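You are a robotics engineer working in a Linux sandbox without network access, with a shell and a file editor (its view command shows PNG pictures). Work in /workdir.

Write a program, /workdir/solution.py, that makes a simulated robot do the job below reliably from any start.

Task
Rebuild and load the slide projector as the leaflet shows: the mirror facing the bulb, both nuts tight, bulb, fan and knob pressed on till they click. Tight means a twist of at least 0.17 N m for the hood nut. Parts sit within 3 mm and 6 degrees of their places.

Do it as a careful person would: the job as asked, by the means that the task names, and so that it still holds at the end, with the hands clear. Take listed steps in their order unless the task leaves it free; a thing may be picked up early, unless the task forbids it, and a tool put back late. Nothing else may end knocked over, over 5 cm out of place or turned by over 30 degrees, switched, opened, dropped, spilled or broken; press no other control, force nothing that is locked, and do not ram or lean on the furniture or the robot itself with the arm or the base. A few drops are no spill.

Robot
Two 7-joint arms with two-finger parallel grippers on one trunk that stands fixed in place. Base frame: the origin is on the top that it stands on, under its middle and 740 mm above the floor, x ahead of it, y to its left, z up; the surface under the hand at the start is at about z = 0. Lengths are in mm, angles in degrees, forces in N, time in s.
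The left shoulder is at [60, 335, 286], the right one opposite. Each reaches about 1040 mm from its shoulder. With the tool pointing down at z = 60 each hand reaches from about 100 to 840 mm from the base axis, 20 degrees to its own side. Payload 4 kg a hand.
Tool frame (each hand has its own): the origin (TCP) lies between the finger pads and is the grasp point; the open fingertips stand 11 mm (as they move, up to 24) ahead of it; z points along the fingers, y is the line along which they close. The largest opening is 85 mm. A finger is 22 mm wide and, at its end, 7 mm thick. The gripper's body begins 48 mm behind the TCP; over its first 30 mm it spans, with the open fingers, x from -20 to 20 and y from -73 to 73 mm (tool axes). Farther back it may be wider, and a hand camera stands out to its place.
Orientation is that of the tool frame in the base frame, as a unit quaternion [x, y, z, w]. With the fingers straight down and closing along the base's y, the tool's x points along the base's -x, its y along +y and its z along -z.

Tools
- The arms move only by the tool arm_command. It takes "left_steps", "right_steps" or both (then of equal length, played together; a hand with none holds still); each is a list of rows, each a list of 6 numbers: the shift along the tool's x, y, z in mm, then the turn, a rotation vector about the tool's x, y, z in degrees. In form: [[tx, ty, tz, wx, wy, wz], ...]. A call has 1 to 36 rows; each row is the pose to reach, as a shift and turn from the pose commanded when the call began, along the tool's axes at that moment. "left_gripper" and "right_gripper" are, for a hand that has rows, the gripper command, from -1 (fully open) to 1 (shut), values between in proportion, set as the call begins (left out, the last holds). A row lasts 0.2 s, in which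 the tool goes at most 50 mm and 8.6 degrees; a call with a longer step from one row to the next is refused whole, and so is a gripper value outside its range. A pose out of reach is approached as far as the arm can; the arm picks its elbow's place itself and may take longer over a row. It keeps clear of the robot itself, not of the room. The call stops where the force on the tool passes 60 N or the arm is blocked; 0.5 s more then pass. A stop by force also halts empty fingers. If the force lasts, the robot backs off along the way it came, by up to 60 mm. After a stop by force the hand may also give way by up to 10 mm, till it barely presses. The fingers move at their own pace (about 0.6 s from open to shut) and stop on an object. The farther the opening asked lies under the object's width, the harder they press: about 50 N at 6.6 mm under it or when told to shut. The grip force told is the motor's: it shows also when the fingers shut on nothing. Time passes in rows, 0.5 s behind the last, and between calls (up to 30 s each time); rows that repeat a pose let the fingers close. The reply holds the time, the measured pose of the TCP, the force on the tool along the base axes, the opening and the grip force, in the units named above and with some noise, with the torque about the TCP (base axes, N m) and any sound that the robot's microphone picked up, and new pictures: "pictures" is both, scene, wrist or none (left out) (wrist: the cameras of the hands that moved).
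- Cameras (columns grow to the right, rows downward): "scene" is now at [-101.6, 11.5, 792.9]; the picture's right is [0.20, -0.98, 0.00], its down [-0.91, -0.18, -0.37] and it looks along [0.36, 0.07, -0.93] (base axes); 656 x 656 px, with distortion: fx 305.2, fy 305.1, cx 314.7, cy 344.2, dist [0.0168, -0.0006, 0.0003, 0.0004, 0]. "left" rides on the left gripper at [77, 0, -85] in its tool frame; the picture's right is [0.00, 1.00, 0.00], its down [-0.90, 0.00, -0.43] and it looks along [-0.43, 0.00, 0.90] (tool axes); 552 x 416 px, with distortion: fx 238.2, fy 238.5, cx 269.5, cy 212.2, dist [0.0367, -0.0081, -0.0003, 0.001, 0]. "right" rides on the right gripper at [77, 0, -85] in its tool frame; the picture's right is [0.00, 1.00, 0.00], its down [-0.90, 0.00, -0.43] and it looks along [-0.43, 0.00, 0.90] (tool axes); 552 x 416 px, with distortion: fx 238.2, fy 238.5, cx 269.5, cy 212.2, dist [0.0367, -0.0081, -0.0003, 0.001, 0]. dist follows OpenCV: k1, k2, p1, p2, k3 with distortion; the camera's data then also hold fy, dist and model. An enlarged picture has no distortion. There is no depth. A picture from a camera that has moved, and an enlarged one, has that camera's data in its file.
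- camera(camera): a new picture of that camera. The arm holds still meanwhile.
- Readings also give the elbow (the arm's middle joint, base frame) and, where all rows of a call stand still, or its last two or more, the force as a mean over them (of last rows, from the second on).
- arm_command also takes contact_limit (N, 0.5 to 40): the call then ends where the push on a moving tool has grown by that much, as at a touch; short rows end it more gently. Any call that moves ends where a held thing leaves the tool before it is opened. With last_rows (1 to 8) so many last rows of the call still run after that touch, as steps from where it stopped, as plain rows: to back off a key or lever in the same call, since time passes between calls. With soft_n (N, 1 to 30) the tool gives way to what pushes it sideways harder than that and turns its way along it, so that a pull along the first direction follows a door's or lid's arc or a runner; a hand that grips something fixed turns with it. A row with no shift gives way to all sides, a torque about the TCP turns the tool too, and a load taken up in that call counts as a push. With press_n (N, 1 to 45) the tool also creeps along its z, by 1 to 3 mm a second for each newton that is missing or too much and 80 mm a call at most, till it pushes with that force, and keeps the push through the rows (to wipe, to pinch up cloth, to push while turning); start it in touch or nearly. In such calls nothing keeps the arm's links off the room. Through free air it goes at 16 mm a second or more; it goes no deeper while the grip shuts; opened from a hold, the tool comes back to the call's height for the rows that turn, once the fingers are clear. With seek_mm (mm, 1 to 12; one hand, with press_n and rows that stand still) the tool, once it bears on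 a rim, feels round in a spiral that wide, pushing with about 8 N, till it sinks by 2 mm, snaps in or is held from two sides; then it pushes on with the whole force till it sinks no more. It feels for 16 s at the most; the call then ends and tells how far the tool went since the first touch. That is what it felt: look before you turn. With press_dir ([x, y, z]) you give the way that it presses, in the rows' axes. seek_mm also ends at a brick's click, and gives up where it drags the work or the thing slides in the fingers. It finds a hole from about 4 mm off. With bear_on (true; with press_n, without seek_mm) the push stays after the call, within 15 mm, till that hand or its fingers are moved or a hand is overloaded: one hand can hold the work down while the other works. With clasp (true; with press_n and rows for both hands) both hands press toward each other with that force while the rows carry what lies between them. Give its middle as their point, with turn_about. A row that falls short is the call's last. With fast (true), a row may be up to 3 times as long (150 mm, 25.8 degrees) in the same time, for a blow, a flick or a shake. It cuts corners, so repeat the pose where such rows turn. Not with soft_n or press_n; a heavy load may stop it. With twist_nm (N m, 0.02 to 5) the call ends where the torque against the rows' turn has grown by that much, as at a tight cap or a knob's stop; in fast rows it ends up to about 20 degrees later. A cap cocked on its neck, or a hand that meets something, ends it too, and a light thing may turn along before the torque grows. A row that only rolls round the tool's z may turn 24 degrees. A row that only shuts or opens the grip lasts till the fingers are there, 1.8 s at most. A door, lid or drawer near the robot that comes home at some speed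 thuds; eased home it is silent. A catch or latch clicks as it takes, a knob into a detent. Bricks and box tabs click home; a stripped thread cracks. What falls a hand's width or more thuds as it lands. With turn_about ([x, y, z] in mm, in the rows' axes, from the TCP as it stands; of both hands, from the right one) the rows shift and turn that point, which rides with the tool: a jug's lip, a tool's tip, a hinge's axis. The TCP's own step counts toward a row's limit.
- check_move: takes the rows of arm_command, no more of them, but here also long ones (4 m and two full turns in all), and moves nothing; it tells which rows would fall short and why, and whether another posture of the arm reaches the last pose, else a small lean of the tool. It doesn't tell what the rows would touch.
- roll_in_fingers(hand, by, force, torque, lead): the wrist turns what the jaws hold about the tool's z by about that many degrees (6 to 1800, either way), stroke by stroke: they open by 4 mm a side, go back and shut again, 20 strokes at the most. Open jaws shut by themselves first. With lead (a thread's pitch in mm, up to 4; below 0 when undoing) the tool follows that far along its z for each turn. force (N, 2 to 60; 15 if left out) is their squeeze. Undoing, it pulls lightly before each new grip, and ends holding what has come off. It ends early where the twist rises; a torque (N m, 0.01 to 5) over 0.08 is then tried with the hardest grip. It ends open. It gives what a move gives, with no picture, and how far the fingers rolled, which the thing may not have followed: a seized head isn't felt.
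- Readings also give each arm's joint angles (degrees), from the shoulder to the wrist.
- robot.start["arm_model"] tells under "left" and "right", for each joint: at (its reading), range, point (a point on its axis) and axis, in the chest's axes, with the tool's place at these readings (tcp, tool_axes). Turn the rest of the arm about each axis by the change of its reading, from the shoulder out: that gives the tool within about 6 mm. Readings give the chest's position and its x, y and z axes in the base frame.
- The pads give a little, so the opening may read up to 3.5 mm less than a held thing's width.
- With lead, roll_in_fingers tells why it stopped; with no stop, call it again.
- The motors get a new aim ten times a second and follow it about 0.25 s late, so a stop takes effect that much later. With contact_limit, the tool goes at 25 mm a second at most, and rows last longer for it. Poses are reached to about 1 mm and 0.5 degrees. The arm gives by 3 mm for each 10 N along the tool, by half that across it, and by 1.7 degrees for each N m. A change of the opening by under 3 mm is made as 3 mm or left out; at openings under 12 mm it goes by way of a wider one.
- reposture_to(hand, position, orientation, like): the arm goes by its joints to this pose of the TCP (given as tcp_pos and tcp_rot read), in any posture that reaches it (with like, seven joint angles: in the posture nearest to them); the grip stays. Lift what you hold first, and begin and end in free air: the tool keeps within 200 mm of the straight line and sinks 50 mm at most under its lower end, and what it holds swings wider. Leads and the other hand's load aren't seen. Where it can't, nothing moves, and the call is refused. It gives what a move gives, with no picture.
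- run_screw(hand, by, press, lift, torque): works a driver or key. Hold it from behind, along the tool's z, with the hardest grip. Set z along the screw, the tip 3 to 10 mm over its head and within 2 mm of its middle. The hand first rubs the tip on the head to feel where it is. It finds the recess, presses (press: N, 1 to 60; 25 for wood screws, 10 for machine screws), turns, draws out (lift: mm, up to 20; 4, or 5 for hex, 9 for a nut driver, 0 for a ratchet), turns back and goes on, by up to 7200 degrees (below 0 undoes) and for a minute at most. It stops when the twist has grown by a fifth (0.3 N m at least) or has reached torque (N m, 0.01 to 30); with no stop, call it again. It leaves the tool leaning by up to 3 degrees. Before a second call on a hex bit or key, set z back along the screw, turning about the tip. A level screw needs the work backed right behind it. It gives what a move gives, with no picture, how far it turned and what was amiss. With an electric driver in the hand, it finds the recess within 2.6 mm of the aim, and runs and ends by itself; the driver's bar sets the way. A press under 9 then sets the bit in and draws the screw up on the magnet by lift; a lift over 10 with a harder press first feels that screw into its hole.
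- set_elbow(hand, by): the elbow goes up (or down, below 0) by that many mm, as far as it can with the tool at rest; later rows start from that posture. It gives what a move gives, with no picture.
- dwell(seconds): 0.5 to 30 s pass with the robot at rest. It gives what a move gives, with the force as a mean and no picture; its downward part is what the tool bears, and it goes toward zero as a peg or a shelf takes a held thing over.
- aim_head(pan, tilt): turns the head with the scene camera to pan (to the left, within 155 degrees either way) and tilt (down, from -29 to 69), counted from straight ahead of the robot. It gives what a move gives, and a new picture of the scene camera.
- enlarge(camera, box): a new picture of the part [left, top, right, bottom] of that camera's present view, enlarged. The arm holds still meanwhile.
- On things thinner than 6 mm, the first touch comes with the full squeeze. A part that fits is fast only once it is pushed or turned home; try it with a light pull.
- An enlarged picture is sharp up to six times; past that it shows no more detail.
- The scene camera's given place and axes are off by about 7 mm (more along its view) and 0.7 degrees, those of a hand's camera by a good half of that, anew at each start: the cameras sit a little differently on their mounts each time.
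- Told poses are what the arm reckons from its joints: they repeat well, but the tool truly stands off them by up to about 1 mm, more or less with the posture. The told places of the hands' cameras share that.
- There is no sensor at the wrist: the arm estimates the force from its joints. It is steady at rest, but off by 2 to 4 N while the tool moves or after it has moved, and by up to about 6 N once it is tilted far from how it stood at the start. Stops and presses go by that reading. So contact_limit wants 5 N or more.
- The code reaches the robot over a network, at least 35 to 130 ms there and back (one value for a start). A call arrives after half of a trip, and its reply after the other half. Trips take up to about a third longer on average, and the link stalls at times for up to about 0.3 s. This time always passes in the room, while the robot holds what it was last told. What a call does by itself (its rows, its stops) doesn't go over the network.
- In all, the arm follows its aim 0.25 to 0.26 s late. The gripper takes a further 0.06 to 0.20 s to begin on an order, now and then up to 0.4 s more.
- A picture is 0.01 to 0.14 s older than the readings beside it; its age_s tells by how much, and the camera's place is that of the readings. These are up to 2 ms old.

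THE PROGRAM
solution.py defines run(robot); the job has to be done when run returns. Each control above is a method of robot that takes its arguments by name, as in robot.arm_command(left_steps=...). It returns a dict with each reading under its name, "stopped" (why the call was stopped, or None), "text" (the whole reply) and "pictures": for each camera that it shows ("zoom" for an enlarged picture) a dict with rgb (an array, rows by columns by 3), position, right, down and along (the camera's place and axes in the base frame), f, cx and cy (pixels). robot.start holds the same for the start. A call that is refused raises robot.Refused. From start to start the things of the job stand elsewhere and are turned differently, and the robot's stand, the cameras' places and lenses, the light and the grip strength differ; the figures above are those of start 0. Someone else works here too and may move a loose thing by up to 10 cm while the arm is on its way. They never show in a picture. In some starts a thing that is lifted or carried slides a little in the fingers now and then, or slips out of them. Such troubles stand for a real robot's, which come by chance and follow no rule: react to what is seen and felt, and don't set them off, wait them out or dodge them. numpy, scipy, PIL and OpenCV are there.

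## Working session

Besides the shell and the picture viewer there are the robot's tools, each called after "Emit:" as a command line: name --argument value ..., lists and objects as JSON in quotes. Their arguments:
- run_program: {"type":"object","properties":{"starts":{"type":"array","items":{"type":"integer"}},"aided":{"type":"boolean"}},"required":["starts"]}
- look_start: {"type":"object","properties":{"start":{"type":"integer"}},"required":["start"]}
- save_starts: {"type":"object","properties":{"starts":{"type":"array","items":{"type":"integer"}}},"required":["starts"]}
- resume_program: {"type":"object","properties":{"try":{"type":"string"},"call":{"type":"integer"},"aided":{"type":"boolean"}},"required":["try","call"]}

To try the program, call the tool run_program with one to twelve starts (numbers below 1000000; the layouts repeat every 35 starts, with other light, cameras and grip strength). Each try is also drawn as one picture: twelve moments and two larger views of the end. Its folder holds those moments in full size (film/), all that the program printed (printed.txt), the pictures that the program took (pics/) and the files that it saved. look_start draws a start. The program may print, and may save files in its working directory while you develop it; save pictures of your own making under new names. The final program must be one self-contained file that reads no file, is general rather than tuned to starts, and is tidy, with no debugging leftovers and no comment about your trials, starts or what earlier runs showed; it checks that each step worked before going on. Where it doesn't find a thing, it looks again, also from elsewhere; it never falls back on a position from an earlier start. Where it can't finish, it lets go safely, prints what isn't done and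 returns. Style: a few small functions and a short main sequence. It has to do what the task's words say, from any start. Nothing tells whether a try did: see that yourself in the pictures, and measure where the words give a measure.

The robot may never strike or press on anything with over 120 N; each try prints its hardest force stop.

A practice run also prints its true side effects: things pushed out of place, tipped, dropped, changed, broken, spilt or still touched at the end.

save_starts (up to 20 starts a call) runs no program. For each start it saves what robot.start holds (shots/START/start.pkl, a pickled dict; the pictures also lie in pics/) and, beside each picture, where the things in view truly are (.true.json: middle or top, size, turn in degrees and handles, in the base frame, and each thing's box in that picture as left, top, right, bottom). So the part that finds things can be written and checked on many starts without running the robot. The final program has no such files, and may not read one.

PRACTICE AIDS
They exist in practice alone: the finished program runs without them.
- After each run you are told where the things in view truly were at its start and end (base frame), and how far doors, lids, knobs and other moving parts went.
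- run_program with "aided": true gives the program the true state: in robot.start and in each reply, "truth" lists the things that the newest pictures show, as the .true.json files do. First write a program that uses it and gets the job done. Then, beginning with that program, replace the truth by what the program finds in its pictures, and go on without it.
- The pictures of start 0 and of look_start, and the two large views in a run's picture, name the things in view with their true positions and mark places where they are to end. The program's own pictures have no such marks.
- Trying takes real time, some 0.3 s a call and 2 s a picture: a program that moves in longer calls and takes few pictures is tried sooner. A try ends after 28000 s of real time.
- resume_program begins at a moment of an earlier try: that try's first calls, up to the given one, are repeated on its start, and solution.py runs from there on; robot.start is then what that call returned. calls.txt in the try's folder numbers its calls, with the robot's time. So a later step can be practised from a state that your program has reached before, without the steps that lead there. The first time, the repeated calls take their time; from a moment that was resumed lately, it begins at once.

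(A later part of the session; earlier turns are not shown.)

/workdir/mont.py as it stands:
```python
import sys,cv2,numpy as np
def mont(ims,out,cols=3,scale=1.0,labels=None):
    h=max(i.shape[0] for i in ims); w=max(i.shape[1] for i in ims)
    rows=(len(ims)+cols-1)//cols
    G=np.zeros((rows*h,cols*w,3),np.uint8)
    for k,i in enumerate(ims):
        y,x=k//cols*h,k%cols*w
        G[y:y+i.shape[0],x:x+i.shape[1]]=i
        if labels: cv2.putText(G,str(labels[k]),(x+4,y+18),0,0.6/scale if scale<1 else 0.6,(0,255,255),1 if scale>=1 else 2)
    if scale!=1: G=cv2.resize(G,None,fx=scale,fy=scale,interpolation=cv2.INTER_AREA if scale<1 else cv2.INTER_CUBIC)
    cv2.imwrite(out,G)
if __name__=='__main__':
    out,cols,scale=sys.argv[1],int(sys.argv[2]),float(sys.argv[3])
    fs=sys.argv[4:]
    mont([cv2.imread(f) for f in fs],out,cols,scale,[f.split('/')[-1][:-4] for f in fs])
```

```bash
cd /workdir; cat src/d_things.py
```

```text
# ---------------------------------------------------------------- the things

STILL = [np.eye(4)]
EITHER_WAY = [np.eye(4), turn(z=180)]
ROUND = [turn(z=a) for a in range(0, 360, 15)]
ROLLS = [turn(x=a) for a in range(0, 360, 90)]
SQUARELY = [roll @ flip for roll in ROLLS for flip in EITHER_WAY]
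TUMBLES = [turn(*way) for way in Rotation.from_quat(RANDOM.normal(size=(300, 4))).as_rotvec(degrees=True)]
LEANS = 0, 12, -12, 25, -25, 40, -40
WIDE, LOOSE = 13, 7
TRUST = .45


class Thing:
    """Something on the table. It lies loose or rides on a base: another thing or a hand.

    rests are the ways it lies on the table and spins the turns that leave it as good as it was.
    twins are the turns that keep its outline; its marks tell those apart. It is carried by pace mm a row.
    """

    def __init__(self, name, shape, grips=(), rests=STILL, spins=STILL, twins=STILL, marks=None, pace=20):
        self.name, self.shape, self.grips, self.rests = name, shape, grips, rests
        self.spins, self.twins, self.marks, self.pace = spins, twins, marks, pace
        self.base = self.local = None
        self.fast, self.slots = False, []
        self.size = np.ptp(apply(rests[0], shape.corners)[:, :2], axis=0)
        self.step = np.clip(self.size.min() / 5, 4, 20)

    @property
    def pose(self):
        return self.local if self.base is None else self.base.pose @ self.local

    @property
    def middle(self):
        return apply(self.pose, self.shape.corners.mean(0))

    def put(self, pose, base=None):
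        self.base, self.local = base, pose if base is None else inv(base.pose) @ pose

    def rides(self, other):
        return self is other or self.base is other or isinstance(self.base, Thing) and self.base.rides(other)


class Grip:
    """A way to hold a part: the tool's pose in the part's frame."""

    def __init__(self, tool, width, cost):
        self.tool, self.width, self.cost = tool, width, cost

    def opening(self, spare):
        return max(self.width + spare, 12.5)

    def holds(self, opening):
        return max(self.width - 4.5, 1) < opening < self.width + 2


def grips(width, across, heights, tilts=LEANS, yaws=(0,), rolls=(0,), cost=0):
    """Grips whose fingertips reach as deep as they can within across of the part's axis and between two heights."""
    found = []
    for tilt, yaw, roll in itertools.product(tilts, yaws, rolls):
        way = down(0, tilt)[[0, 2], 2].round(3)
        x, z = np.sign(way) * ([across, np.ptp(heights) / 2] - 11 * abs(way[::-1])) + [0, np.mean(heights)]
        found.append(Grip(turn(x=roll) @ turn(z=yaw) @ shift(x, 0, z) @ down(0, tilt) @ shift(z=-fingertip(width)), width, cost))
    return found


def both_ways(*angles):
    return [*angles, *(-angle for angle in angles)]


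class Seat:
    """A place for a part on a base. It goes in by depth, against the direction out, and is let go short of the end."""

    def __init__(self, base, local, depth, out=(0, 0, 1), short=0, force=12, clicks=False, screws=False):
        self.base, self.local, self.depth, self.out, self.short = base, local, depth, np.array(out), short
        self.force, self.clicks, self.screws = force, clicks, screws
        self.entered, self.upright = max(depth - 5, (depth + short) / 2), out[2] > 0

    def pose(self, gap=0):
        return (self.base.pose if self.base else np.eye(4)) @ shift(*self.out * gap) @ self.local

    @property
    def way(self):
        """The direction out, in the base frame."""
        return (self.pose(1) - self.pose())[:3, 3]

    def gap(self, pose):
        """How far a part at pose is from being all the way in."""
        return (pose - self.pose())[:3, 3] @ self.way

    def landing(self, gap):
        """Where a part comes to rest that is let go at gap."""
        if self.screws:
            return self.pose(self.short)
        return self.pose(gap * (gap > self.short + 2) if self.upright else max(gap, self.short))

    def holds(self, part):
        """Whether the part is here for good."""
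        return part.base is self.base and (part.fast if self.clicks or self.screws else self.gap(part.pose) < 2)


def flat_part(name, shape, face_heights, spins, marks=None):
    """A slide or an optic, to be held by its edges or its faces, or picked up where it lies flat."""
    half, size = shape.corners[:, 0].max(), np.ptp(shape.corners[:, 1])
    ways, rolls = 2 if spins is ROLLS else 1, range(0, 360, 90) if spins is EITHER_WAY else [0]
    holds = grips(size, 11, (size / 2 - 14, 40), yaws=(0, 180)[:ways], cost=half / 3)
    for cost, height in enumerate(face_heights):
        holds += grips(2 * half, 11, (height, 40), yaws=(90, -90)[:ways], cost=cost + 3 - half)
    holds += grips(size, half + 1, (1, 21), both_ways(30, 45, 60, 75, 90), (0, 180)[:ways], rolls, cost=4)
    return Thing(name, shape, holds, [shift(z=half) @ turn(y=way) for way in (90, -90)[:ways]], spins, SQUARELY, marks)


def round_part(name, shape, holds):
    """A nut or a knob, which can be turned over by way of its side."""
    radius, _, height = shape.corners.max(0)
    holds += grips(holds[0].width, radius - .5, (.5, height - .5), [*both_ways(45, 55, 90, 125, 135), 180], cost=2)
    return Thing(name, shape, holds, [np.eye(4), shift(-height / 2, 0, radius) @ ALONG_X, shift(z=height) @ turn(y=180)], ROUND)


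class Table:
    """All that is known of the things on the table."""

    def __init__(self):
        self.trunk = Thing('trunk', TRUNK)
        self.trunk.put(np.eye(4))
        self.body = body = Thing('body', BASE + FITTINGS)
        self.leaflet = Thing('leaflet', LEAFLET)
        self.fan = Thing('fan', FAN, grips(16, 11, (17, 40)) + grips(43.5, 14, (1, 23), both_ways(45, 60, 75), (0, 15, 30), cost=2),
                         STILL + [shift(z=22 * np.sin(np.radians(abs(tilt)))) @ turn(y=tilt) for tilt in (20, 40)], ROUND[::3])
        self.bulb = Thing('bulb', BULB, grips(18, 8.5, (20, 39), both_ways(45, 55, 65, 75, 90, 105, 120)) + grips(18, 11, (24, 50), LEANS[:5], cost=1)
                          + [Grip(shift(z=23) @ turn(x=roll) @ down() @ shift(z=4 - fingertip(46)), 46, 6) for roll in (90, -90)],
                          [shift(-23, 0, 9) @ ALONG_X], ROUND, pace=12)
        self.mirror = flat_part('mirror', MIRROR, (11.5, 17), ROLLS, MIRROR_FACES)
        self.optics = [self.mirror] + [
            flat_part(name, shape, (11.5, 17), SQUARELY)
            for name, shape in (('rear condenser', CONDENSER), ('heat filter', FILTER), ('front condenser', CONDENSER))]
        self.hood = Thing('hood', HOOD, grips(24, 11, (64.5, 90), yaws=(0, 180)), twins=EITHER_WAY, marks=HOOD_HOLES)
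        self.nuts = [round_part(name, NUT, grips(24.5, 11, (4, 30))) for name in ('rear nut', 'front nut')]
        self.knob = round_part('knob', KNOB, grips(28, 11, (3, 30)))
        self.lens = Thing('lens', LENS, grips(46.9, 10, (12, 34), both_ways(35, 50, 65, 78, 90, 102, 115, 130, 145)),
                          [shift(z=22.9) @ turn(y=85.3)], ROUND, pace=12)
        self.magazine = Thing('magazine', MAGAZINE, grips(57.1, 11, (17.5, 40)), spins=EITHER_WAY)
        self.slides = [flat_part(f'{colour} slide', shape, [19.5], EITHER_WAY, LANDSCAPE) for colour, shape in SLIDES.items()]
        self.racks = {Thing('slide rack', SLIDE_RACK, spins=EITHER_WAY): (self.slides, SLIDE_RACK_SLOTS, 31),
                      Thing('optics rack', OPTIC_RACK, spins=EITHER_WAY): (self.optics, OPTIC_RACK_SLOTS, 29)}
        for rack, (plates, slots, height) in self.racks.items():
            for plate in plates:
                plate.slots = [Seat(rack, shift(x, 0, height) @ flip, 14, force=8) for x in slots for flip in EITHER_WAY[:len(plate.rests)]]
        self.loose = [body, self.leaflet, self.hood, *self.racks, self.magazine, Thing('cradle', CRADLE), Thing('stand', STAND, spins=ROUND),
                      self.fan, self.lens, self.bulb, *self.nuts, self.knob]
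        self.seats = {
            self.fan: Seat(body, shift(*FAN_SHAFT, 44), 11, clicks=True),
            self.bulb: Seat(body, shift(*SOCKET, 40), 8, clicks=True),
            **{plate: Seat(body, shift(x, AXIS, 63), 20) for plate, x in zip(self.optics, OPTIC_SLOTS)},
            self.hood: Seat(body, shift(-53.5, AXIS, 40), 16),
            **{nut: Seat(body, shift(*stud, 102), 13, short=6, screws=True) for nut, stud in zip(self.nuts, STUDS)},
            self.knob: Seat(body, shift(*KNOB_SHAFT, 44), 11, clicks=True),
            self.lens: Seat(body, shift(100.2, AXIS, 65) @ ALONG_X, 44, out=(1, 0, 0), short=2.5, force=8),
            self.magazine: Seat(body, shift(*FRAME, 40), 8, short=5, force=8),
            **{slide: Seat(self.magazine, shift(x, 0, 29), 22) for slide, x in zip(self.slides, SLIDE_SLOTS)}}

    def known(self, but=()):
        return [thing for thing in (self.trunk, *self.loose, *self.optics, *self.slides)
                if thing.local is not None and not any(thing.rides(other) for other in but)]

    def expect(self, pictures, but):
        """Let the pictures expect the mat and all known things but some."""
        shapes = [self.mat] + [thing.shape.moved(thing.pose) for thing in self.known(but)]
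        for picture in pictures:
            picture.expect(shapes)

    def relief(self, but):
        return Relief(union(thing.shape.moved(thing.pose) for thing in self.known(but)))

    def measure_mat(self, pictures):
        ground = grid((-200, -900), (900, 900), 10)
        blue = vote(ground, pictures, lambda picture: picture.fit(['mat'])) > .35
        xs, ys = ground[blue.sum(1) > 25, 0, 0], ground[0, blue.sum(0) > 15, 1]
        self.low, self.high = np.array([xs[0], ys[0]]), np.array([xs[-1], ys[-1]]) + 10
        self.mat = union(patch(25, 25, 'mat').moved(shift(*corner + [25, 25, -1]))
                         for corner in grid(self.low - 10, self.high - 20, 50).reshape(-1, 3))

    def stops(self, part, relief):
        """Where a part can be set down on its way: in the free slots of its rack and on the roomiest spots of the mat."""
        spots = grid(np.maximum(self.low + 80, (150, -500)), np.minimum(self.high - 80, (560, 501)), 20).reshape(-1, 3)
        room = relief.room(spots)
        roomy = room > norm(part.shape.corners - part.shape.corners.mean(0), axis=1).max() + 12
        rating = room.clip(0, 90) - abs(spots[:, 1]) / 10 - norm(spots - part.middle, axis=1) / 20
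        spots = distinct(np.array([shift(*spot) for spot in spots])[roomy], rating[roomy], np.zeros(3), 100, 7)
        return [slot for slot in part.slots if slot.base.local is not None and relief.clearance(slot.pose()[None, :3, 3], 8) > 0] + [
            Seat(None, spot @ turn(z=yaw) @ rest, 8, force=8) for spot in spots for rest in part.rests for yaw in self.yaws(part, rest, 30)]

    def yaws(self, thing, rest, step):
        """The different ways that a thing can be turned on the table."""
        if thing is self.leaflet:
            return np.arange(-30, 31, step)
        return np.arange(0, 360 / sum(rest[2, :3] @ spin[:3, :3] @ rest[2, :3] > .9999 for spin in thing.spins), step)

    def figure(self, thing):
        """The shape that a thing shows together with what rides on it."""
        if thing in self.racks and thing.local is None:
            plates, slots, height = self.racks[thing]
            return union([thing.shape] + [plates[0].shape.painted('any').moved(shift(x, 0, height)) for x in slots])
        return union([thing.shape] + [other.shape.moved(inv(thing.pose) @ other.pose)
                                      for other in self.known() if other is not thing and other.rides(thing)])

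    def matches(self, thing, pictures, rest, spots, tumbled=False):
        """The merits and poses of the best matches for a thing that lies by rest, or tumbled, near one of these spots."""
        shape = self.figure(thing)
        middle, size, step = shape.corners.mean(0), thing.size, thing.step
        angle, spots = np.degrees(step / size.max()), spots + [0, 0, apply(rest, middle)[2]]
        votes = vote(spots, pictures, lambda picture: picture.surprise(set(shape.paints) - {'any'}, size.min()))
        spots = spots[np.argsort(-votes)[:700 if tumbled else 2500]]
        ways = [turn(z=yaw) @ at(0, rest) for yaw in self.yaws(thing, rest, 2 * angle)] + TUMBLES * tumbled
        seeds = np.repeat(np.float32([ways @ shift(*-middle)]), len(spots), 0)
        seeds[..., :3, 3] += spots[:, None]
        free = np.array([1, 1, tumbled, tumbled, tumbled, 1])
        poses = list(search(shape, seeds.reshape(-1, 4, 4), pictures, free * np.repeat([step / 2, angle], 3)))
        flips = [] if thing is self.leaflet else [inv(rest) @ turn(z=180) @ rest] + [turn(x=180)] * tumbled
        poses += [at(apply(poses[0], middle), poses[0] @ flip) @ shift(*-middle) for flip in flips]
        spread = np.maximum(free * np.repeat([step, 6], 3), [0, 0, .3, .05, .05, 0])
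        matches = [judge(shape, pose, pictures, spread, np.geomspace(1.3 * step, 1.5, 6)) for pose in poses]
        for _ in range(12 * tumbled):
            pose = jitter(best(matches)[1][None], middle, [2, 2, 4, 10, 10, 10])[0]
            matches.append(judge(shape, pose, pictures, spread, np.geomspace(step, 1.5, 5)))
        return matches

    def find(self, thing, pictures, fallen=False):
        """The merit and the pose of the best match for a thing that rests on the table or, if fallen, may lie anyhow."""
        self.expect(pictures, [thing])
        relief, spots = self.relief([thing]), grid(self.low, self.high, thing.step).reshape(-1, 3)
        seats = [seat for seat in ([self.seats[thing], *thing.slots] if fallen else []) if seat.base.local is not None]
        matches = [judge(self.figure(thing), pose, pictures, [2, 2, *[2 if fallen else .05] * 3, 2], (3, 2, 1.5, 1.5))
                   for pose in [seat.pose(seat.short) for seat in seats] + [thing.pose] * (thing.local is not None)]
        if not fallen:
            return best(matches + self.matches(thing, pictures, thing.rests[0], spots[relief.under(spots, 3) == 0]))
        tops = spots + np.outer(relief.under(spots, 0), [0, 0, 1])
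        matches += [match for rest in thing.rests for match in self.matches(thing, pictures, rest, tops)]
        spots = np.vstack([spots[relief.under(spots, 15) + thing.size.max() > z] + [0, 0, z] for z in np.arange(0, 130, thing.step)])
        matches += [(merit - .05, pose) for merit, pose in self.matches(thing, pictures, thing.rests[0], spots, True)]
        return best((merit - relief.unrest(apply(pose, thing.shape.scatter(400)[0])) / 30, pose) for merit, pose in matches)

    def settle(self, thing, pose, pictures, trust):
        """Note a thing as found at pose: which way round it is, and whether it stands in its seat or in a slot.

        Its marks tell the way round, against some trust that it has not turned far.
        """
        twins, rating = pose @ thing.twins, np.zeros(len(thing.twins))
        if thing.marks:
            rating += likeness(thing.marks, twins, pictures, 200) + [level(thing.marks, twin, pictures)[0] for twin in twins]
        log('marks', thing.name, rating)  #dev
        if thing.local is not None:
            rating += [trust * np.interp(norm(untwist(inv(thing.pose) @ twin)[3:]), [0, 30, 90], [1, .95, 0]) for twin in twins]
        pose = twins[rating.argmax()]
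        if thing.spins is ROUND:
            pose = pose @ turn(z=np.degrees(np.arctan2(pose[2, 1], pose[2, 0])))
        thing.put(pose)
        seats = [self.seats[thing], *thing.slots] if thing in self.seats else []
        for seat, spin in itertools.product([seat for seat in seats if seat.base.local is not None], thing.spins):
            gap = seat.gap(pose)
            if -5 < gap < seat.entered and norm(untwist(inv(seat.pose(gap) @ spin) @ pose) / [5, 5, 5, 7, 7, 20]) < 1:
                thing.put(seat.pose(gap) @ spin, seat.base)

    def confirm(self, part, pictures):
        """Whether the pictures show a part in its seat, the right way round."""
        self.expect(pictures, [part])
        seat = self.seats[part]
        merit, pose = judge(self.figure(part), part.pose, pictures, [1.5, 1.5, 1.5, .5, .5, .5], (3, 2, 1.5, 1, 1))
        log('confirm', part.name, merit, seat.gap(pose))  #dev
        if merit > .5 and part is self.mirror:
            self.settle(part, part.pose, pictures, TRUST / 2)
        return merit > .5 and seat.gap(pose) < 2.7 and seat.holds(part)

    def sort_plates(self, rack, pictures):
        """Tell by their colours which plate stands in which slot of a rack."""
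        plates, slots, height = self.racks[rack]
        places = rack.pose @ np.array([shift(x, 0, height) for x in slots])
        self.expect(pictures, plates)
        rims = [patch(plate.shape.corners[:, 0].max() - .5, 20, plate.shape.paints[len(plate.shape.paints) // 2])
                .moved(shift(z=plate.shape.corners[:, 2].max())) for plate in plates]
        rating = [likeness(rim, places, pictures, 40) for rim in rims]
        for plate, slot in zip(plates, linear_sum_assignment(rating, maximize=True)[1]):
            plate.put(places[slot], rack)

    def take_stock(self, pictures, things):
        """Find these things on the table, the clearest first."""
        matches = {}
        for thing in things:
            matches[thing] = self.find(thing, pictures)
            if np.ptp(thing.shape.corners, axis=0).max() > 100:
                self.accept(thing, *matches.pop(thing), pictures, .6)
        while matches:
            thing = max(matches, key=lambda thing: matches[thing][0])
            if self.accept(thing, *matches.pop(thing), pictures):
                for other, (_, pose) in matches.items():
                    if norm(pose[:3, 3] - thing.pose[:3, 3]) < 60:
                        matches[other] = self.find(other, pictures)

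    def accept(self, thing, merit, pose, pictures, least=.75, trust=TRUST):
        """Note a match if it is good enough, and tell whether it is."""
        log('match', thing.name, merit, pose)  #dev
        if merit > least:
            fresh = thing.local is None
            self.settle(thing, pose, pictures, trust)
            if fresh and thing in self.racks:
                self.sort_plates(thing, pictures)
        return merit > least


def best(matches):
    return max(matches, key=lambda match: match[0])


def level(shape, pose, pictures):
    """Fit a shape's edges from a pose that is nearly right, without tilting it. Gives the share found and the pose."""
    x, _, share = align(shape, pictures, lambda x, picture: picture.view @ pose @ twist([*x[:3], 0, 0, x[3]]), [1.5, 1.5, 1, .4], (2, 1.3, .8))
    return share, pose @ twist([*x[:3], 0, 0, x[3]])


def judge(shape, pose, pictures, spread, reaches):
    """Fit a shape's edges from pose on, by steps along the base's axes. Gives the match's merit and its pose."""
    def stepped(x):
        return at(pose[:3, 3] + x[:3], turn(*x[3:]) @ pose)

    x, _, share = align(shape, pictures, lambda x, picture: picture.view @ stepped(x), spread, reaches)
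    poses = stepped(x)[None]
    return share + likeness(shape, poses, pictures, 600, True)[0] - spill(shape, poses, pictures)[0] / 2, poses[0]
```

```bash
cd /workdir; cat src/e_arms.py src/g_main.py; cat src/z_dev.py
```

```text
# ---------------------------------------------------------------- the arms

class Arm:
    """One arm, with its gripper and its camera."""

    def __init__(self, robot, name, side):
        self.robot, self.name, self.side, self.eye, self.mat = robot, name, side, CAMERA, None
        self.rest = at([300, 600 * side, 400], down(180 + 48 * side))
        self.clicks = 0
        self.read(robot.start)

    def read(self, reply):
        position, rotation, self.opening, self.angles = (
            np.array(reply[f'{self.name}_{key}']) for key in ('tcp_pos', 'tcp_rot', 'opening', 'joint angles'))
        self.pose, self.reply = shift(*position), reply
        self.pose[:3, :3] = Rotation.from_quat(rotation).as_matrix()
        self.clicks += any(line.startswith('heard') and ('snap' in line or 'click' in line) for line in reply['text'].splitlines())

    def call(self, control, **arguments):
        try:
            self.read(getattr(self.robot, control)(**arguments))
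        except self.robot.Refused as refusal:
            raise Trouble(f'{control} was refused: {refusal}')

    def reposture(self, pose):
        self.call('reposture_to', hand=self.name, position=pose[:3, 3].tolist(), like=joints(self.side, pose).clip(-170, 170).tolist(),
                  orientation=Rotation.from_matrix(pose[:3, :3]).as_quat().tolist())

    def rows(self, rows, opening=None, **options):
        """Play rows. Gives the reason if they were stopped."""
        if opening is not None:
            options[f'{self.name}_gripper'] = float(np.clip(1 - opening / 42.5, -1, 1))
        self.call('arm_command', **{f'{self.name}_steps': np.array(rows).tolist()}, **options)
        if 'left the tool' in str(self.reply['stopped']):
            raise Trouble('it slipped out of the fingers')
        return self.reply['stopped']

    def move(self, *poses, step=45, **options):
        """Go through poses on straight lines. Gives the reason if the arm stopped on the way."""
        path = [self.pose]
        for pose in poses:
            start, way = path[-1], untwist(inv(path[-1]) @ pose)
            count = int(max(norm(way[:3]) / step, norm(way[3:]) / 8)) + 1
            path += [start @ twist(way * (i + 1) / count) for i in range(count)]
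        for i in range(1, len(path), 35):
            rows = [untwist(inv(self.pose) @ pose) for pose in path[i:i + 35]]
            if self.rows(rows + rows[-1:], **options):
                return self.reply['stopped']
            if self.off(path[i:i + 35][-1]) > 8:
                return 'it fell short'

    def off(self, pose):
        """How far the tool is from pose, in mm or degrees."""
        return abs(untwist(inv(pose) @ self.pose)).max()

    def reach(self, *poses, **options):
        """Like move, where nothing should be in the way."""
        reason = self.move(*poses, **options)
        if reason:
            raise Trouble(f'the {self.name} arm did not get there: {reason}')

    def creep(self, *poses):
        """Like reach, slowly, among things."""
        self.reach(*poses, step=8, contact_limit=10)

    def feel(self, pose, force, step=2):
        """Go toward pose in one call, till the push has grown by force. Tells whether it did."""
        return self.move(pose, step=max(step, norm(pose[:3, 3] - self.pose[:3, 3]) / 34), contact_limit=force)

    def seek(self, way):
        """Feel round for the hole under a part that bears on a rim, and push it in along way."""
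        self.rows([np.zeros(6)] * 2, press_n=11, seek_mm=4, press_dir=(way @ self.pose[:3, :3]).tolist())

    def grip(self, opening):
        self.rows([np.zeros(6)] * 3, opening)

    def raise_elbow(self):
        sag = UPPER_ARM * np.diff(np.cos(np.radians([self.angles[1], joints(self.side, self.pose)[1]])))[0]
        if sag > 25:
            self.call('set_elbow', hand=self.name, by=float(sag - 4))

    def route(self, goal, relief, points, step):
        """Poses that take points of the hand straight up, then low over all things to goal, or as near above it as is clear."""
        def clear(T):
            return T[2, 3] + max(15 - relief.clearance(apply(T, points), 15), 0)

        ends = [at([*T[:2, 3], clear(T)], T) for T in (self.pose, goal)]
        angles = np.array([joints(self.side, T)[4:] for T in ends])
        angles[0, 2] += 360 * round((self.angles[6] - angles[0, 2]) / 360)
        x, y, z = (np.array(ends)[:, :3, 3] - shoulder(self.side)).T
        count = 3 * int(max(1.15 * norm(np.diff([x, y, z])) / step, np.ptp(angles, axis=0).max() / 7)) + 4
        angles = np.linspace(*angles.clip([-90, 12, -170], [90, 114, 170]), count)
        heading, radius, z = np.linspace(*np.c_[np.arctan2(y, x), np.hypot(x, y), z], count).T
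        sweep = np.linspace(-.5, .5, count) * min(np.ptp(heading), 2.5)
        radius = np.maximum(radius * np.cos(sweep[0]) / np.cos(sweep), np.minimum(radius, 330))
        places = np.c_[radius * np.cos(heading), radius * np.sin(heading), z] + shoulder(self.side)
        for _ in range(3):
            heights = maximum_filter1d([clear(tool_at(self.side, *pair)) for pair in zip(places, angles)], 7)
            places[:, 2] = np.minimum(np.maximum.accumulate(heights), np.maximum.accumulate(heights[::-1])[::-1])
        path = [tool_at(self.side, *pair) for pair in (*zip(places[::3], angles[::3]), (ends[1][:3, 3], angles[-1]))]
        return np.array_split([ends[0], *path], int(np.ptp(angles, axis=0).max() / 60) + 1)

    def swing(self, goal, relief, load=(), step=45, **options):
        """Follow the route to goal, piece by piece, since the elbow sinks aside as the wrist turns."""
        points = np.vstack([hand_points(int(max(self.opening, options.get('opening', 0)))), *load])
        for piece in self.route(goal, relief, points, step):
            self.raise_elbow()
            way = [self.pose, *piece]
            reason = self.move(*piece, step=step, **options)
            if reason:
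                self.move(*way[max(np.argmin([self.off(pose) for pose in way]) - 1, 0)::-1], step=step)
                raise Trouble(f'the {self.name} arm did not get there: {reason}')
        self.raise_elbow()

    def twisted(self, limit):
        """Whether the upper arm or the wrist has wound away from its usual posture by more than limit."""
        return abs(self.angles - joints(self.side, self.pose))[[2, 4, 5, 6]].max() > limit

    def park(self, relief):
        """Go to the resting place, into the usual posture; by the joints, from higher up, if there is no other way."""
        if self.off(self.rest) > 20:
            try:
                self.swing(self.rest, relief)
            except Trouble:
                self.move(at([*self.pose[:2, 3], 350], self.pose))
        if self.off(self.rest) > 20 or self.twisted(45):
            self.reposture(self.rest)

    def enlarge(self, box):
        return Picture(self.robot.enlarge(camera=self.name, box=[int(side) for side in box])['pictures']['zoom'], self)

    def look(self, points):
        """An enlarged picture that shows these points."""
        seen = apply(inv(self.pose @ self.eye), points)
        pixels = seen[:, :2] / np.maximum(seen[:, 2:], 1) * 238 + [270, 212]
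        size = np.array([552, 416])
        half = size / 2 * np.clip((np.ptp(pixels, axis=0) / size).max() + .08, .25, .8)
        middle = np.clip((pixels.min(0) + pixels.max(0)) / 2, half, size - half)
        return self.enlarge([*(middle - half), *(middle + half)])

    def strain(self, tool, opening, relief):
        """How awkward it is to lower the hand to this pose; infinite where it can't be done."""
        if abs(tool[2, 1]) > .6 or tool[2, 2] > -.35 or tool[2, 3] - abs(tool[2, 1]) * opening / 2 < 0:
            return np.inf
        own, hand = shoulder(self.side)[:2], np.linspace(*apply(tool, [[0, 0, -HAND], [0, 0, -90]])[:, :2], 10)
        links = np.r_[np.linspace(own, hand[0], 30), hand]
        room = min(norm(links - MAST, axis=1).min() - 85, norm(hand - own, axis=1).min() - 120,
                   norm(np.r_[links, links - 100 * tool[:2, 2]] - own * [1, -1], axis=1).min() - 125)
        if room < -25 or not 252 < norm(wrist(self.side, tool)) < 727:
            return np.inf
        points = apply(tool, hand_points(int(opening)))
        tight = sum(relief.clearance(points, margin) < -1.5 for margin in relief.MARGINS)
        if tight == len(relief.MARGINS):
            return np.inf
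        raised = shift(z=max(60, 30 - relief.clearance(points, 15))) @ tool
        spans = [norm(wrist(self.side, T)) for T in (tool, raised)]
        swivel, bend, roll = np.transpose([joints(self.side, T)[4:] for T in (tool, raised)])
        bent = (np.sin(np.radians(bend)) * np.cos(np.radians(swivel))).min()
        if max(spans) > 727 or bent < .1 or bend.max() > 114 or abs(roll).max() > 166:
            return np.inf
        lean = np.degrees(np.arccos(min(-tool[2, 2], 1)))
        return ((0, .5, 1.5, 4, 8)[tight] + lean / 40 + lean ** 2 / 900 + 12 * abs(tool[2, 1])
                + max(abs(roll[0]) - 100, 0) / 15 + abs(roll[0]) / 200 + 12 * max(.35 - bent, 0)
                + max(60 - room, 0) / 15 + max(-room, 0) / 2 + max(280 - min(spans), 0) / 30 + max(max(spans) - 680, 0) / 30)


# ---------------------------------------------------------------- the job

def rebuild(fitter):
    """The leaflet's steps, in their order."""
    table = fitter.table
    fitter.install(table.fan, table.bulb, table.mirror)
    fitter.review(table.mirror)
    fitter.install(*table.optics)
    fitter.review(*table.optics)
    fitter.install(table.hood, *table.nuts, table.knob, table.lens, table.magazine, *table.slides)
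    fitter.review(table.magazine, *table.slides)
    fitter.review(table.knob, table.lens)


def run(robot):
    fitter = Fitter(robot)
    try:
        fitter.get_ready()
        rebuild(fitter)
    except Trouble as trouble:
        left = [part.name for part, seat in fitter.table.seats.items() if not seat.holds(part)]
        print(f'Stopped, as {trouble}. Not done: {", ".join(left)}.')
    fitter.stand_down()


# ---------------------------------------------------------------- dev harness
import pickle, time, traceback, os, re
np.set_printoptions(suppress=True, precision=2, linewidth=200)
_LOG = open('log.txt', 'w')
_N = {'calls': 0, 'pics': 0}


def _fmt(a):
    if isinstance(a, np.ndarray) and a.shape == (4, 4): return str(untwist(a).round(1))
    if isinstance(a, (float, np.floating)): return f'{a:.2f}'
    return str(a)


def log(*a, picture=None, pictures=(), shape=None, pose=None):
    tag = ''
    pictures = [picture] if picture is not None else pictures
    if len(pictures):
        _N['pics'] += 1
        os.makedirs('dbg', exist_ok=True)
        name = f"dbg/{_N['pics']:03d}_{a[0]}_{str(a[1]).replace(' ', '_')[:20] if isinstance(a[1], str) else ''}"
        ims = []
        for p in pictures:
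            k = 1.5 if len(pictures) == 1 else 1
            im = cv2.resize(p.raw[..., ::-1], None, fx=k, fy=k, interpolation=cv2.INTER_CUBIC)
            if shape is not None:
                pts, _ = outline(p, shape, p.view @ pose)
                for q in (p.pixels(apply(p.view @ pose, pts)) + .5) * k - .5:
                    cv2.circle(im, (int(q[0] * 16), int(q[1] * 16)), int(8 * k), (255, 0, 255), -1, cv2.LINE_AA, 4)
            ims.append(cv2.resize(im, (int(552 * k), int(416 * k))))
        ims += [0 * ims[0]] * (-len(ims) % 3 if len(ims) > 1 else 0)
        cv2.imwrite(name + '.jpg', np.vstack([np.hstack(ims[i:i + 3]) for i in range(0, len(ims), 3)]))
        pickle.dump(dict(pics=[(p.data, p.tool, p.arm.name, p.opening) for p in pictures], pose=pose, state=_state(_N['bench']), truth=_N.get('truth')), open(name + '.pkl', 'wb'))
        tag = f"[{_N['pics']}]"
    print(*map(_fmt, a), tag, file=_LOG, flush=True)


_init = Picture.__init__
def _init2(self, data, arm):
    _init(self, data, arm); self.raw = data['rgb']; self.data = data; self.opening = arm.opening
Picture.__init__ = _init2


class Spy:
    def __init__(self, robot, calls=0):
        self.robot, self.start, self.Refused = robot, robot.start, robot.Refused
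        _N['calls'] = calls

    def __getattr__(self, name):
        def call(**k):
            _N['calls'] += 1
            r = getattr(self.robot, name)(**k)
            if r.get('truth'): _N['truth'] = r['truth']
            if name != 'enlarge':
                h = k.get('hand') or ('left' if 'left_steps' in k else 'right')
                opts = {a: b for a, b in k.items() if not a.endswith('steps') and a not in ('hand', 'position', 'orientation', 'like')}
                rows = k.get(h + '_steps')
                extra = [l for l in r['text'].split('\n') if not re.match(r'(t|left_[\w ]+|right_[\w ]+|chest \w+|head pan, tilt):', l) and 'joints allow' not in l]
                print(f"   #{_N['calls']} t={r.get('t')} {name} {h} {len(rows) if rows else ''} {np.round(rows[-1], 1) if rows else ''} {opts or ''} -> {r.get(h + '_tcp_pos')} F{r.get(h + '_force')} o{r.get(h + '_opening')} q{np.round(r.get(h + '_joint angles', [])).astype(int)} {extra or ''}", file=_LOG, flush=True)
            return r
        return call


_NAMES = {'rear condenser': 'condenser', 'front condenser': 'condenser', 'rear nut': 'nut', 'front nut': 'nut', 'heat filter': 'filter', 'lens': 'projection', 'hood': 'lamp hood', 'bulb': 'projector bulb', 'magazine': 'slide magazine'}
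def truth(part, arm):
    key = _NAMES.get(part.name, part.name.replace(' slide', ' photo'))
    mid = apply(part.pose, (part.shape.corners.min(0) + part.shape.corners.max(0)) / 2)
    c = [t for t in _N.get('truth') or [] if key in t['name']]
    if c:
        t = min(c, key=lambda t: norm(mid - t['centre']))
        log('truth', 'err(tool)', (t['centre'] - mid) @ arm.pose[:3, :3], 'tilt', t.get('tilt'), 'mine', np.degrees(np.arccos(np.clip(part.pose[2, 2], -1, 1))))


def _things(table):
    return [*table.loose, *table.optics, *table.slides]


def _state(bench):
    t = bench.table
    return dict(things={x.name: (getattr(x.base, 'name', None), x.local) for x in _things(t)}, low=getattr(t, 'low', None), high=getattr(t, 'high', None),
                arms={a.name: (a.eye, a.mat, a.pose) for a in bench.arms}, calls=_N['calls'], v2=True, fast=[x.name for x in _things(t) if x.fast])


def checkpoint(bench, label):
    pickle.dump(_state(bench), open(f'state_{label}.pkl', 'wb'))
    log('==== checkpoint', label, 'call', _N['calls'], 'cpu', time.process_time())


def restore(bench, state):
    t = bench.table
    by = {x.name: x for x in (*_things(t), *bench.arms)}
    for name, (base, local) in state['things'].items():
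        by[name].base, by[name].local, by[name].fast = by.get(base), local, name in state['fast']
    for a in bench.arms:
        a.eye, a.mat = state['arms'][a.name][:2]
    t.low, t.high = state['low'], state['high']
    t.mat = union(patch(25, 25, 'mat').moved(shift(*corner + [25, 25, -1])) for corner in grid(t.low - 10, t.high - 20, 50).reshape(-1, 3))
    _N['calls'] = state['calls']
```

```bash
cd /workdir; W=260 ./lg 025_start105 'plan|trouble|short' v | head -80; echo ------; W=260 ./lg 025_start106 'plan|trouble|short' v | head -80
```

```text
------
```

```bash
cd /workdir; W=220 ./lg 025_start115 | head -80; ls runs/025_start115/dbg | head -40; cat devv.py
```

```text
calibrate right 6 0.75 [-0.61 2.23 -3.13 -0.63 0.18 0.27] [330.2 69.2 -0.3 -0. -0. -90. ] 
calibrate left 6 0.74 [ 0.81 4.54 3.4 -0.19 0.1 -0.21] [329.8 69.1 -0.3 -0. -0. -89.8] 
match leaflet 1.15 [521.4 20.7 0. 0. -0. -0.6] 
marks leaflet [0.] 
match hood 1.16 [ 495.6 377.4 -0.1 -0. -0. -102.6] 
marks hood [0.55 0.13] 
match slide rack 1.14 [ 127.6 -135.1 0.1 -0. 0. 122.8] 
marks slide rack [0.] 
match optics rack 1.13 [266. 411.4 -0.1 0. -0. 58. ] 
marks optics rack [0.] 
match magazine 1.20 [ 204. -403.9 -0. 0. 0. -6.8] 
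marks magazine [0.] 
match stand 1.52 [354.7 279.9 -0. -0. 0. -27.5] 
marks stand [0.] 
match front nut 1.35 [ 281.1 -118.4 0. 0. 0. 10.3] 
marks front nut [0.] 
match bulb 1.33 [136.2 37.8 9. 78.2 63. -78.2] 
marks bulb [0.] 
match cradle 1.29 [ 384.1 -212.8 0.1 0. -0. -74.9] 
marks cradle [0.] 
match fan 1.21 [470.5 186.1 -0. -0. 0. -33.2] 
marks fan [0.] 
match rear nut 1.19 [ 296.5 -332.8 0. -0. -0. 170.5] 
marks rear nut [0.] 
match knob 1.04 [ 427.2 -446.3 0. 0. 0. 18.9] 
marks knob [0.] 
match lens 0.86 [ 354.7 -262.4 22.9 94.5 41.5 -102.6] 
marks lens [0.] 
locate mirror 1.31 0.83 [257. 396.7 28.4 -0.1 0.4 58. ] [1]
match mirror 1.31 [257. 396.7 28.4 -0.1 0.4 58. ] 
marks mirror [0.64 0.92 0.62 0.96 0.61 0.94 0.65 0.93] 
locate hood 1.33 0.44 [ 495.4 377.1 -0.3 -0. -0. -102.6] [2]
match hood 1.33 [ 495.4 377.1 -0.3 -0. -0. -102.6] 
marks hood [1.2 0.16] 
==== checkpoint ready call 77 cpu 63.63 
plan fan 0.70 0.07 left 0 0 
refit fan 1.37 [ 0.03 -0.43 0.1 ] [-0.01 0.03 1.32] [3]
DROP fan 0.56 [ 413.4 185.3 129.8 -0.5 0.4 -179.5] 
trouble fan it slipped out of the fingers (practice) [] 
locate fan 0.73 176.24 [500. 45.8 22.6 124.8 -95.2 50.6] [4]
locate fan 1.25 4.57 [498.1 47.9 25. 113. -96.6 69.9] [5]
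match fan 1.25 [498.1 47.9 25. 113. -96.6 69.9] 
marks fan [0.] 
plan fan inf inf left 0 0 
trouble fan the fan is out of reach ['body'] 
locate body 1.41 0.32 [329.8 68.9 -0.1 0. 0. -89.8] [6]
match body 1.41 [329.8 68.9 -0.1 0. 0. -89.8] 
marks body [0.] 
locate fan 1.28 0.44 [498.4 48. 25.3 112.9 -96.6 69.9] [7]
match fan 1.28 [498.4 48. 25.3 112.9 -96.6 69.9] 
marks fan [0.] 
plan fan inf inf left 0 0 
trouble fan the fan is out of reach ['body'] 
locate body 1.40 0.07 [329.8 68.8 -0.1 0. 0. -89.8] [8]
match body 1.40 [329.8 68.8 -0.1 0. 0. -89.8] 
marks body [0.] 
locate fan 1.29 0.41 [498.3 48. 24.9 112.9 -96.7 70. ] [9]
match fan 1.29 [498.3 48. 24.9 112.9 -96.7 70. ] 
marks fan [0.] 
plan fan inf inf left 0 0 
trouble fan the fan is out of reach ['body'] 
locate body 1.40 0.21 [329.9 69. -0.1 0. 0. -89.8] [10]
match body 1.40 [329.9 69. -0.1 0. 0. -89.8] 
marks body [0.] 
locate fan 1.26 0.24 [498.1 47.9 24.9 112.9 -96.8 70. ] [11]
match fan 1.26 [498.1 47.9 24.9 112.9 -96.8 70. ] 
marks fan [0.] 
plan fan inf inf left 0 0 
trouble fan the fan is out of reach ['body'] 
locate body 1.41 0.10 [329.9 68.9 -0.2 0. 0. -89.9] [12]
match body 1.41 [329.9 68.9 -0.2 0. 0. -89.9] 
marks body [0.] 
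locate fan 1.28 0.57 [498.4 47.9 25.4 112.7 -96.8 70. ] [13]
match fan 1.28 [498.4 47.9 25.4 112.7 -96.8 70. ] 
marks fan [0.] 
plan fan inf inf left 0 0 
trouble fan the fan is out of reach ['body'] 
locate body 1.41 0.20 [329.7 69. -0.2 0. 0. -89.9] [14]
match body 1.41 [329.7 69. -0.2 0. 0. -89.9] 
marks body [0.] 
001_locate_mirror.jpg
001_locate_mirror.pkl
002_locate_hood.jpg
002_locate_hood.pkl
003_refit_fan.jpg
003_refit_fan.pkl
004_locate_fan.jpg
004_locate_fan.pkl
005_locate_fan.jpg
005_locate_fan.pkl
006_locate_body.jpg
006_locate_body.pkl
007_locate_fan.jpg
007_locate_fan.pkl
008_locate_body.jpg
008_locate_body.pkl
009_locate_fan.jpg
009_locate_fan.pkl
010_locate_body.jpg
010_locate_body.pkl
011_locate_fan.jpg
011_locate_fan.pkl
012_locate_body.jpg
012_locate_body.pkl
013_locate_fan.jpg
013_locate_fan.pkl
014_locate_body.jpg
014_locate_body.pkl
015_locate_fan.jpg
015_locate_fan.pkl
016_locate_body.jpg
016_locate_body.pkl
017_locate_fan.jpg
017_locate_fan.pkl
018_locate_body.jpg
018_locate_body.pkl
019_locate_fan.jpg
019_locate_fan.pkl
020_locate_body.jpg
020_locate_body.pkl
import pickle,sys,time,glob
sys.path.insert(0,'/workdir')
np=__import__('numpy'); np.set_printoptions(suppress=True,precision=2,linewidth=200)
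HOOKS={}
def log(*a,**k):
    if a[0] in HOOKS: HOOKS[a[0]](*a[1:],**k)
def truth(*a): pass
for f in sorted(glob.glob('/workdir/src/[a-f]_*.py')): exec(compile(open(f).read(),f,'exec'))
from mont import mont
CAMERA = shift(77, 0, -85) @ turn(y=-25.55) @ turn(z=90)
class FakeArm:
    def __init__(s,h): s.hand=h; s.eye=CAMERA.copy(); s.opening=85
def load(s):
    V,tr=pickle.load(open(f'/workdir/runs/01{0 if s<2 else 1}_start{s}/views.pkl','rb'))
    arms={h:FakeArm(h) for h in ('left','right')}; P=[]; truth={}
    for v in V:
        for t in v[5] or []: truth[(t['name'],tuple(t['centre']))]=t
        if v[1]=='scene': continue
        A=arms[v[1]]; A.pose=v[2]; p=Picture(v[4],A); p.name=v[0]; p.raw=v[4]; P.append(p)
    for A in arms.values(): A.mat=mat_tone([p for p in P if p.arm is A and p.name=='survey'])
    for t in tr['start']: truth[(t['name'],tuple(t['centre']))]=t
    return arms,P,list(truth.values())
def draw(p,items,scale=1):
    im=cv2.resize(p.raw['rgb'][...,::-1],None,fx=scale,fy=scale,interpolation=cv2.INTER_CUBIC)
    for shape,T in items:
        if T is None: continue
        pts,_=outline(p,shape,p.view@T)
        for q in (p.pixels(apply(p.view@T,pts))+.5)*scale-.5: cv2.circle(im,(int(q[0]*16),int(q[1]*16)),8,(0,255,0),-1,cv2.LINE_AA,4)
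    return im
def dbg(f):
    d=pickle.load(open(f,'rb')); A=FakeArm('x'); A.eye,A.mat,A.opening,A.pose=d['eye'],d['mat'],d['opening'],d['tool']
    p=Picture(d['data'],A); p.raw=d['data']; W=Table(); st=d['state']
    by={x.name:x for x in (*W.loose,*W.optics,*W.slides)}
    for h,v in st['arms'].items(): by[h]=FakeArm(h); by[h].pose=v[2]
    for n,(b,l) in st['things'].items(): by[n].base,by[n].local=by.get(b),l
    W.low,W.high=st['low'],st['high']; W.mat=union(patch(25, 25, 'mat').moved(shift(*corner + [25, 25, -1])) for corner in grid(W.low - 10, W.high - 20, 50).reshape(-1, 3))
    return p,W,d['pose'],by
def world(st):
    W=Table(); by={x.name:x for x in (*W.loose,*W.optics,*W.slides)}
    for h,v in st['arms'].items(): by[h]=FakeArm(h); by[h].eye,by[h].mat,by[h].pose=v
    for n,(b,l) in st['things'].items(): by[n].base,by[n].local=by.get(b),(l@ALONG_X if n=='lens' and l is not None and 'v2' not in st else l)
    W.low,W.high=st['low'],st['high']; W.mat=union(patch(25, 25, 'mat').moved(shift(*corner + [25, 25, -1])) for corner in grid(W.low - 10, W.high - 20, 50).reshape(-1, 3))
    return W,by
def drop(f):
    d=pickle.load(open(f,'rb')); W,by=world(d['state']); P=[]
    for data,tool,h,op in d['pics']:
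        A=by[h]; A.pose,A.opening=tool,op; p=Picture(data,A); p.raw=data; P.append(p)
    return P,W,by,d
```

```bash
cd /workdir; cat lg; ls runs/025_start105 | head -50; grep -n -E 'trouble|^plan' runs/025_start105/log.txt | cut -c1-200 | head -70
```

```text
#!/bin/bash
# lg RUN_startK [from-regex] [v]   (v: with calls)
f=/workdir/runs/$1/log.txt
if [ -n "$3" ]; then sed -n "/${2:-.}/,\$p" $f | sed -e 's/arm_command //; s/the force on the tool changed by as much as was asked; the commanded pose now lies on the row.s line, as far along as the tool got/TOUCH/; s/\([0-9]\.[0-9][0-9]\)[0-9]*/\1/g; s/  */ /g' | cut -c1-${W:-330}
else sed -n "/${2:-.}/,\$p" $f | grep -v '^   #' | grep -v '^    \|^  File\|^Traceback\|^ $' | sed 's/  */ /g' | cut -c1-200; fi
calls.txt
dbg
film
film.png
log.txt
pics
printed.txt
solution.py
state_blue_slide.pkl
state_bulb.pkl
state_fan.pkl
state_front_condenser.pkl
state_front_nut.pkl
state_green_slide.pkl
state_heat_filter.pkl
state_hood.pkl
state_knob.pkl
state_lens.pkl
state_magazine.pkl
state_mirror.pkl
state_orange_slide.pkl
state_ready.pkl
state_rear_condenser.pkl
state_rear_nut.pkl
state_red_slide.pkl
state_white_slide.pkl
state_yellow_slide.pkl
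84:plan fan 5.63 3.56 left 4 0 
117:plan bulb 10.94 6.15 left 8 0 
153:plan mirror 3.81 2.74 right 2 0 
193:plan rear condenser 3.87 1.90 left 16 0 
205:trouble rear condenser it slipped out of the fingers (practice) [] 
214:plan rear condenser 26.61 8.09 right 30 ('', array([ 550., -250.,    3.,    0.,   90.,    0.])) 
243:plan rear condenser 17.36 15.06 right 26 0 
278:plan heat filter 4.23 2.27 left 16 0 
287:trouble heat filter the heat filter is not in the fingers ['optics rack'] 
302:plan heat filter 9.70 8.19 left 14 0 
331:plan front condenser 6.66 1.32 left 11 0 
343:trouble front condenser it slipped out of the fingers (practice) [] 
353:plan front condenser 30.26 11.61 left 28 ('optics rack', array([224., 364.,  28.,   0.,  -0.,  87.])) 
385:plan front condenser 7.67 2.34 left 18 0 
423:plan hood 0.57 0.08 left 1 0 
451:plan rear nut 1.72 0.67 right 2 0 
483:plan front nut 5.43 4.37 left 2 0 
499:trouble front nut it slipped out of the fingers (practice) [] 
510:plan front nut 3.23 2.24 left 1 0 
541:trouble front nut the front nut is not tight [] 
558:plan knob 4.33 1.49 left 4 0 
589:plan lens 5.90 4.04 left 4 0 
621:plan magazine 1.99 0.36 right 0 0 
652:plan white slide 2.41 0.53 left 0 0 
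666:trouble white slide it slipped out of the fingers (practice) [] 
675:plan white slide 1.87 1.80 left 7 0 
702:plan blue slide 2.44 0.54 left 0 0 
715:trouble blue slide it slipped out of the fingers (practice) [] 
724:plan blue slide 2.44 0.82 right 0 0 
753:plan yellow slide 2.81 0.90 left 0 0 
767:trouble yellow slide it slipped out of the fingers (practice) [] 
783:plan yellow slide 2.34 0.71 right 0 0 
812:plan green slide 2.47 0.54 left 0 0 
825:trouble green slide it slipped out of the fingers (practice) [] 
839:plan green slide 20.88 15.47 right 4 0 
847:trouble green slide the right arm did not get there: it fell short [] 
861:plan green slide 23.96 18.54 right 4 0 
868:trouble green slide the right arm did not get there: it fell short [] 
884:plan green slide 26.84 21.43 right 4 0 
889:trouble green slide the right arm did not get there: it fell short [] 
906:plan green slide 29.88 24.47 right 4 0 
913:trouble green slide the right arm did not get there: it fell short [] 
929:plan green slide 32.84 27.42 right 4 0 
934:trouble green slide the right arm did not get there: it fell short [] 
951:plan green slide 34.03 4.19 left 31 ('', array([410., -50.,   2.,  47.,  81., -47.])) 
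979:plan green slide 24.50 9.15 right 42 ('slide rack', array([ 274., -306.,   30.,    0.,   -0.,  103.])) 
1013:plan green slide 4.84 1.00 left 1 0 
1042:plan red slide 2.48 0.53 left 0 0 
1071:plan orange slide 2.47 0.53 left 0 0 
```

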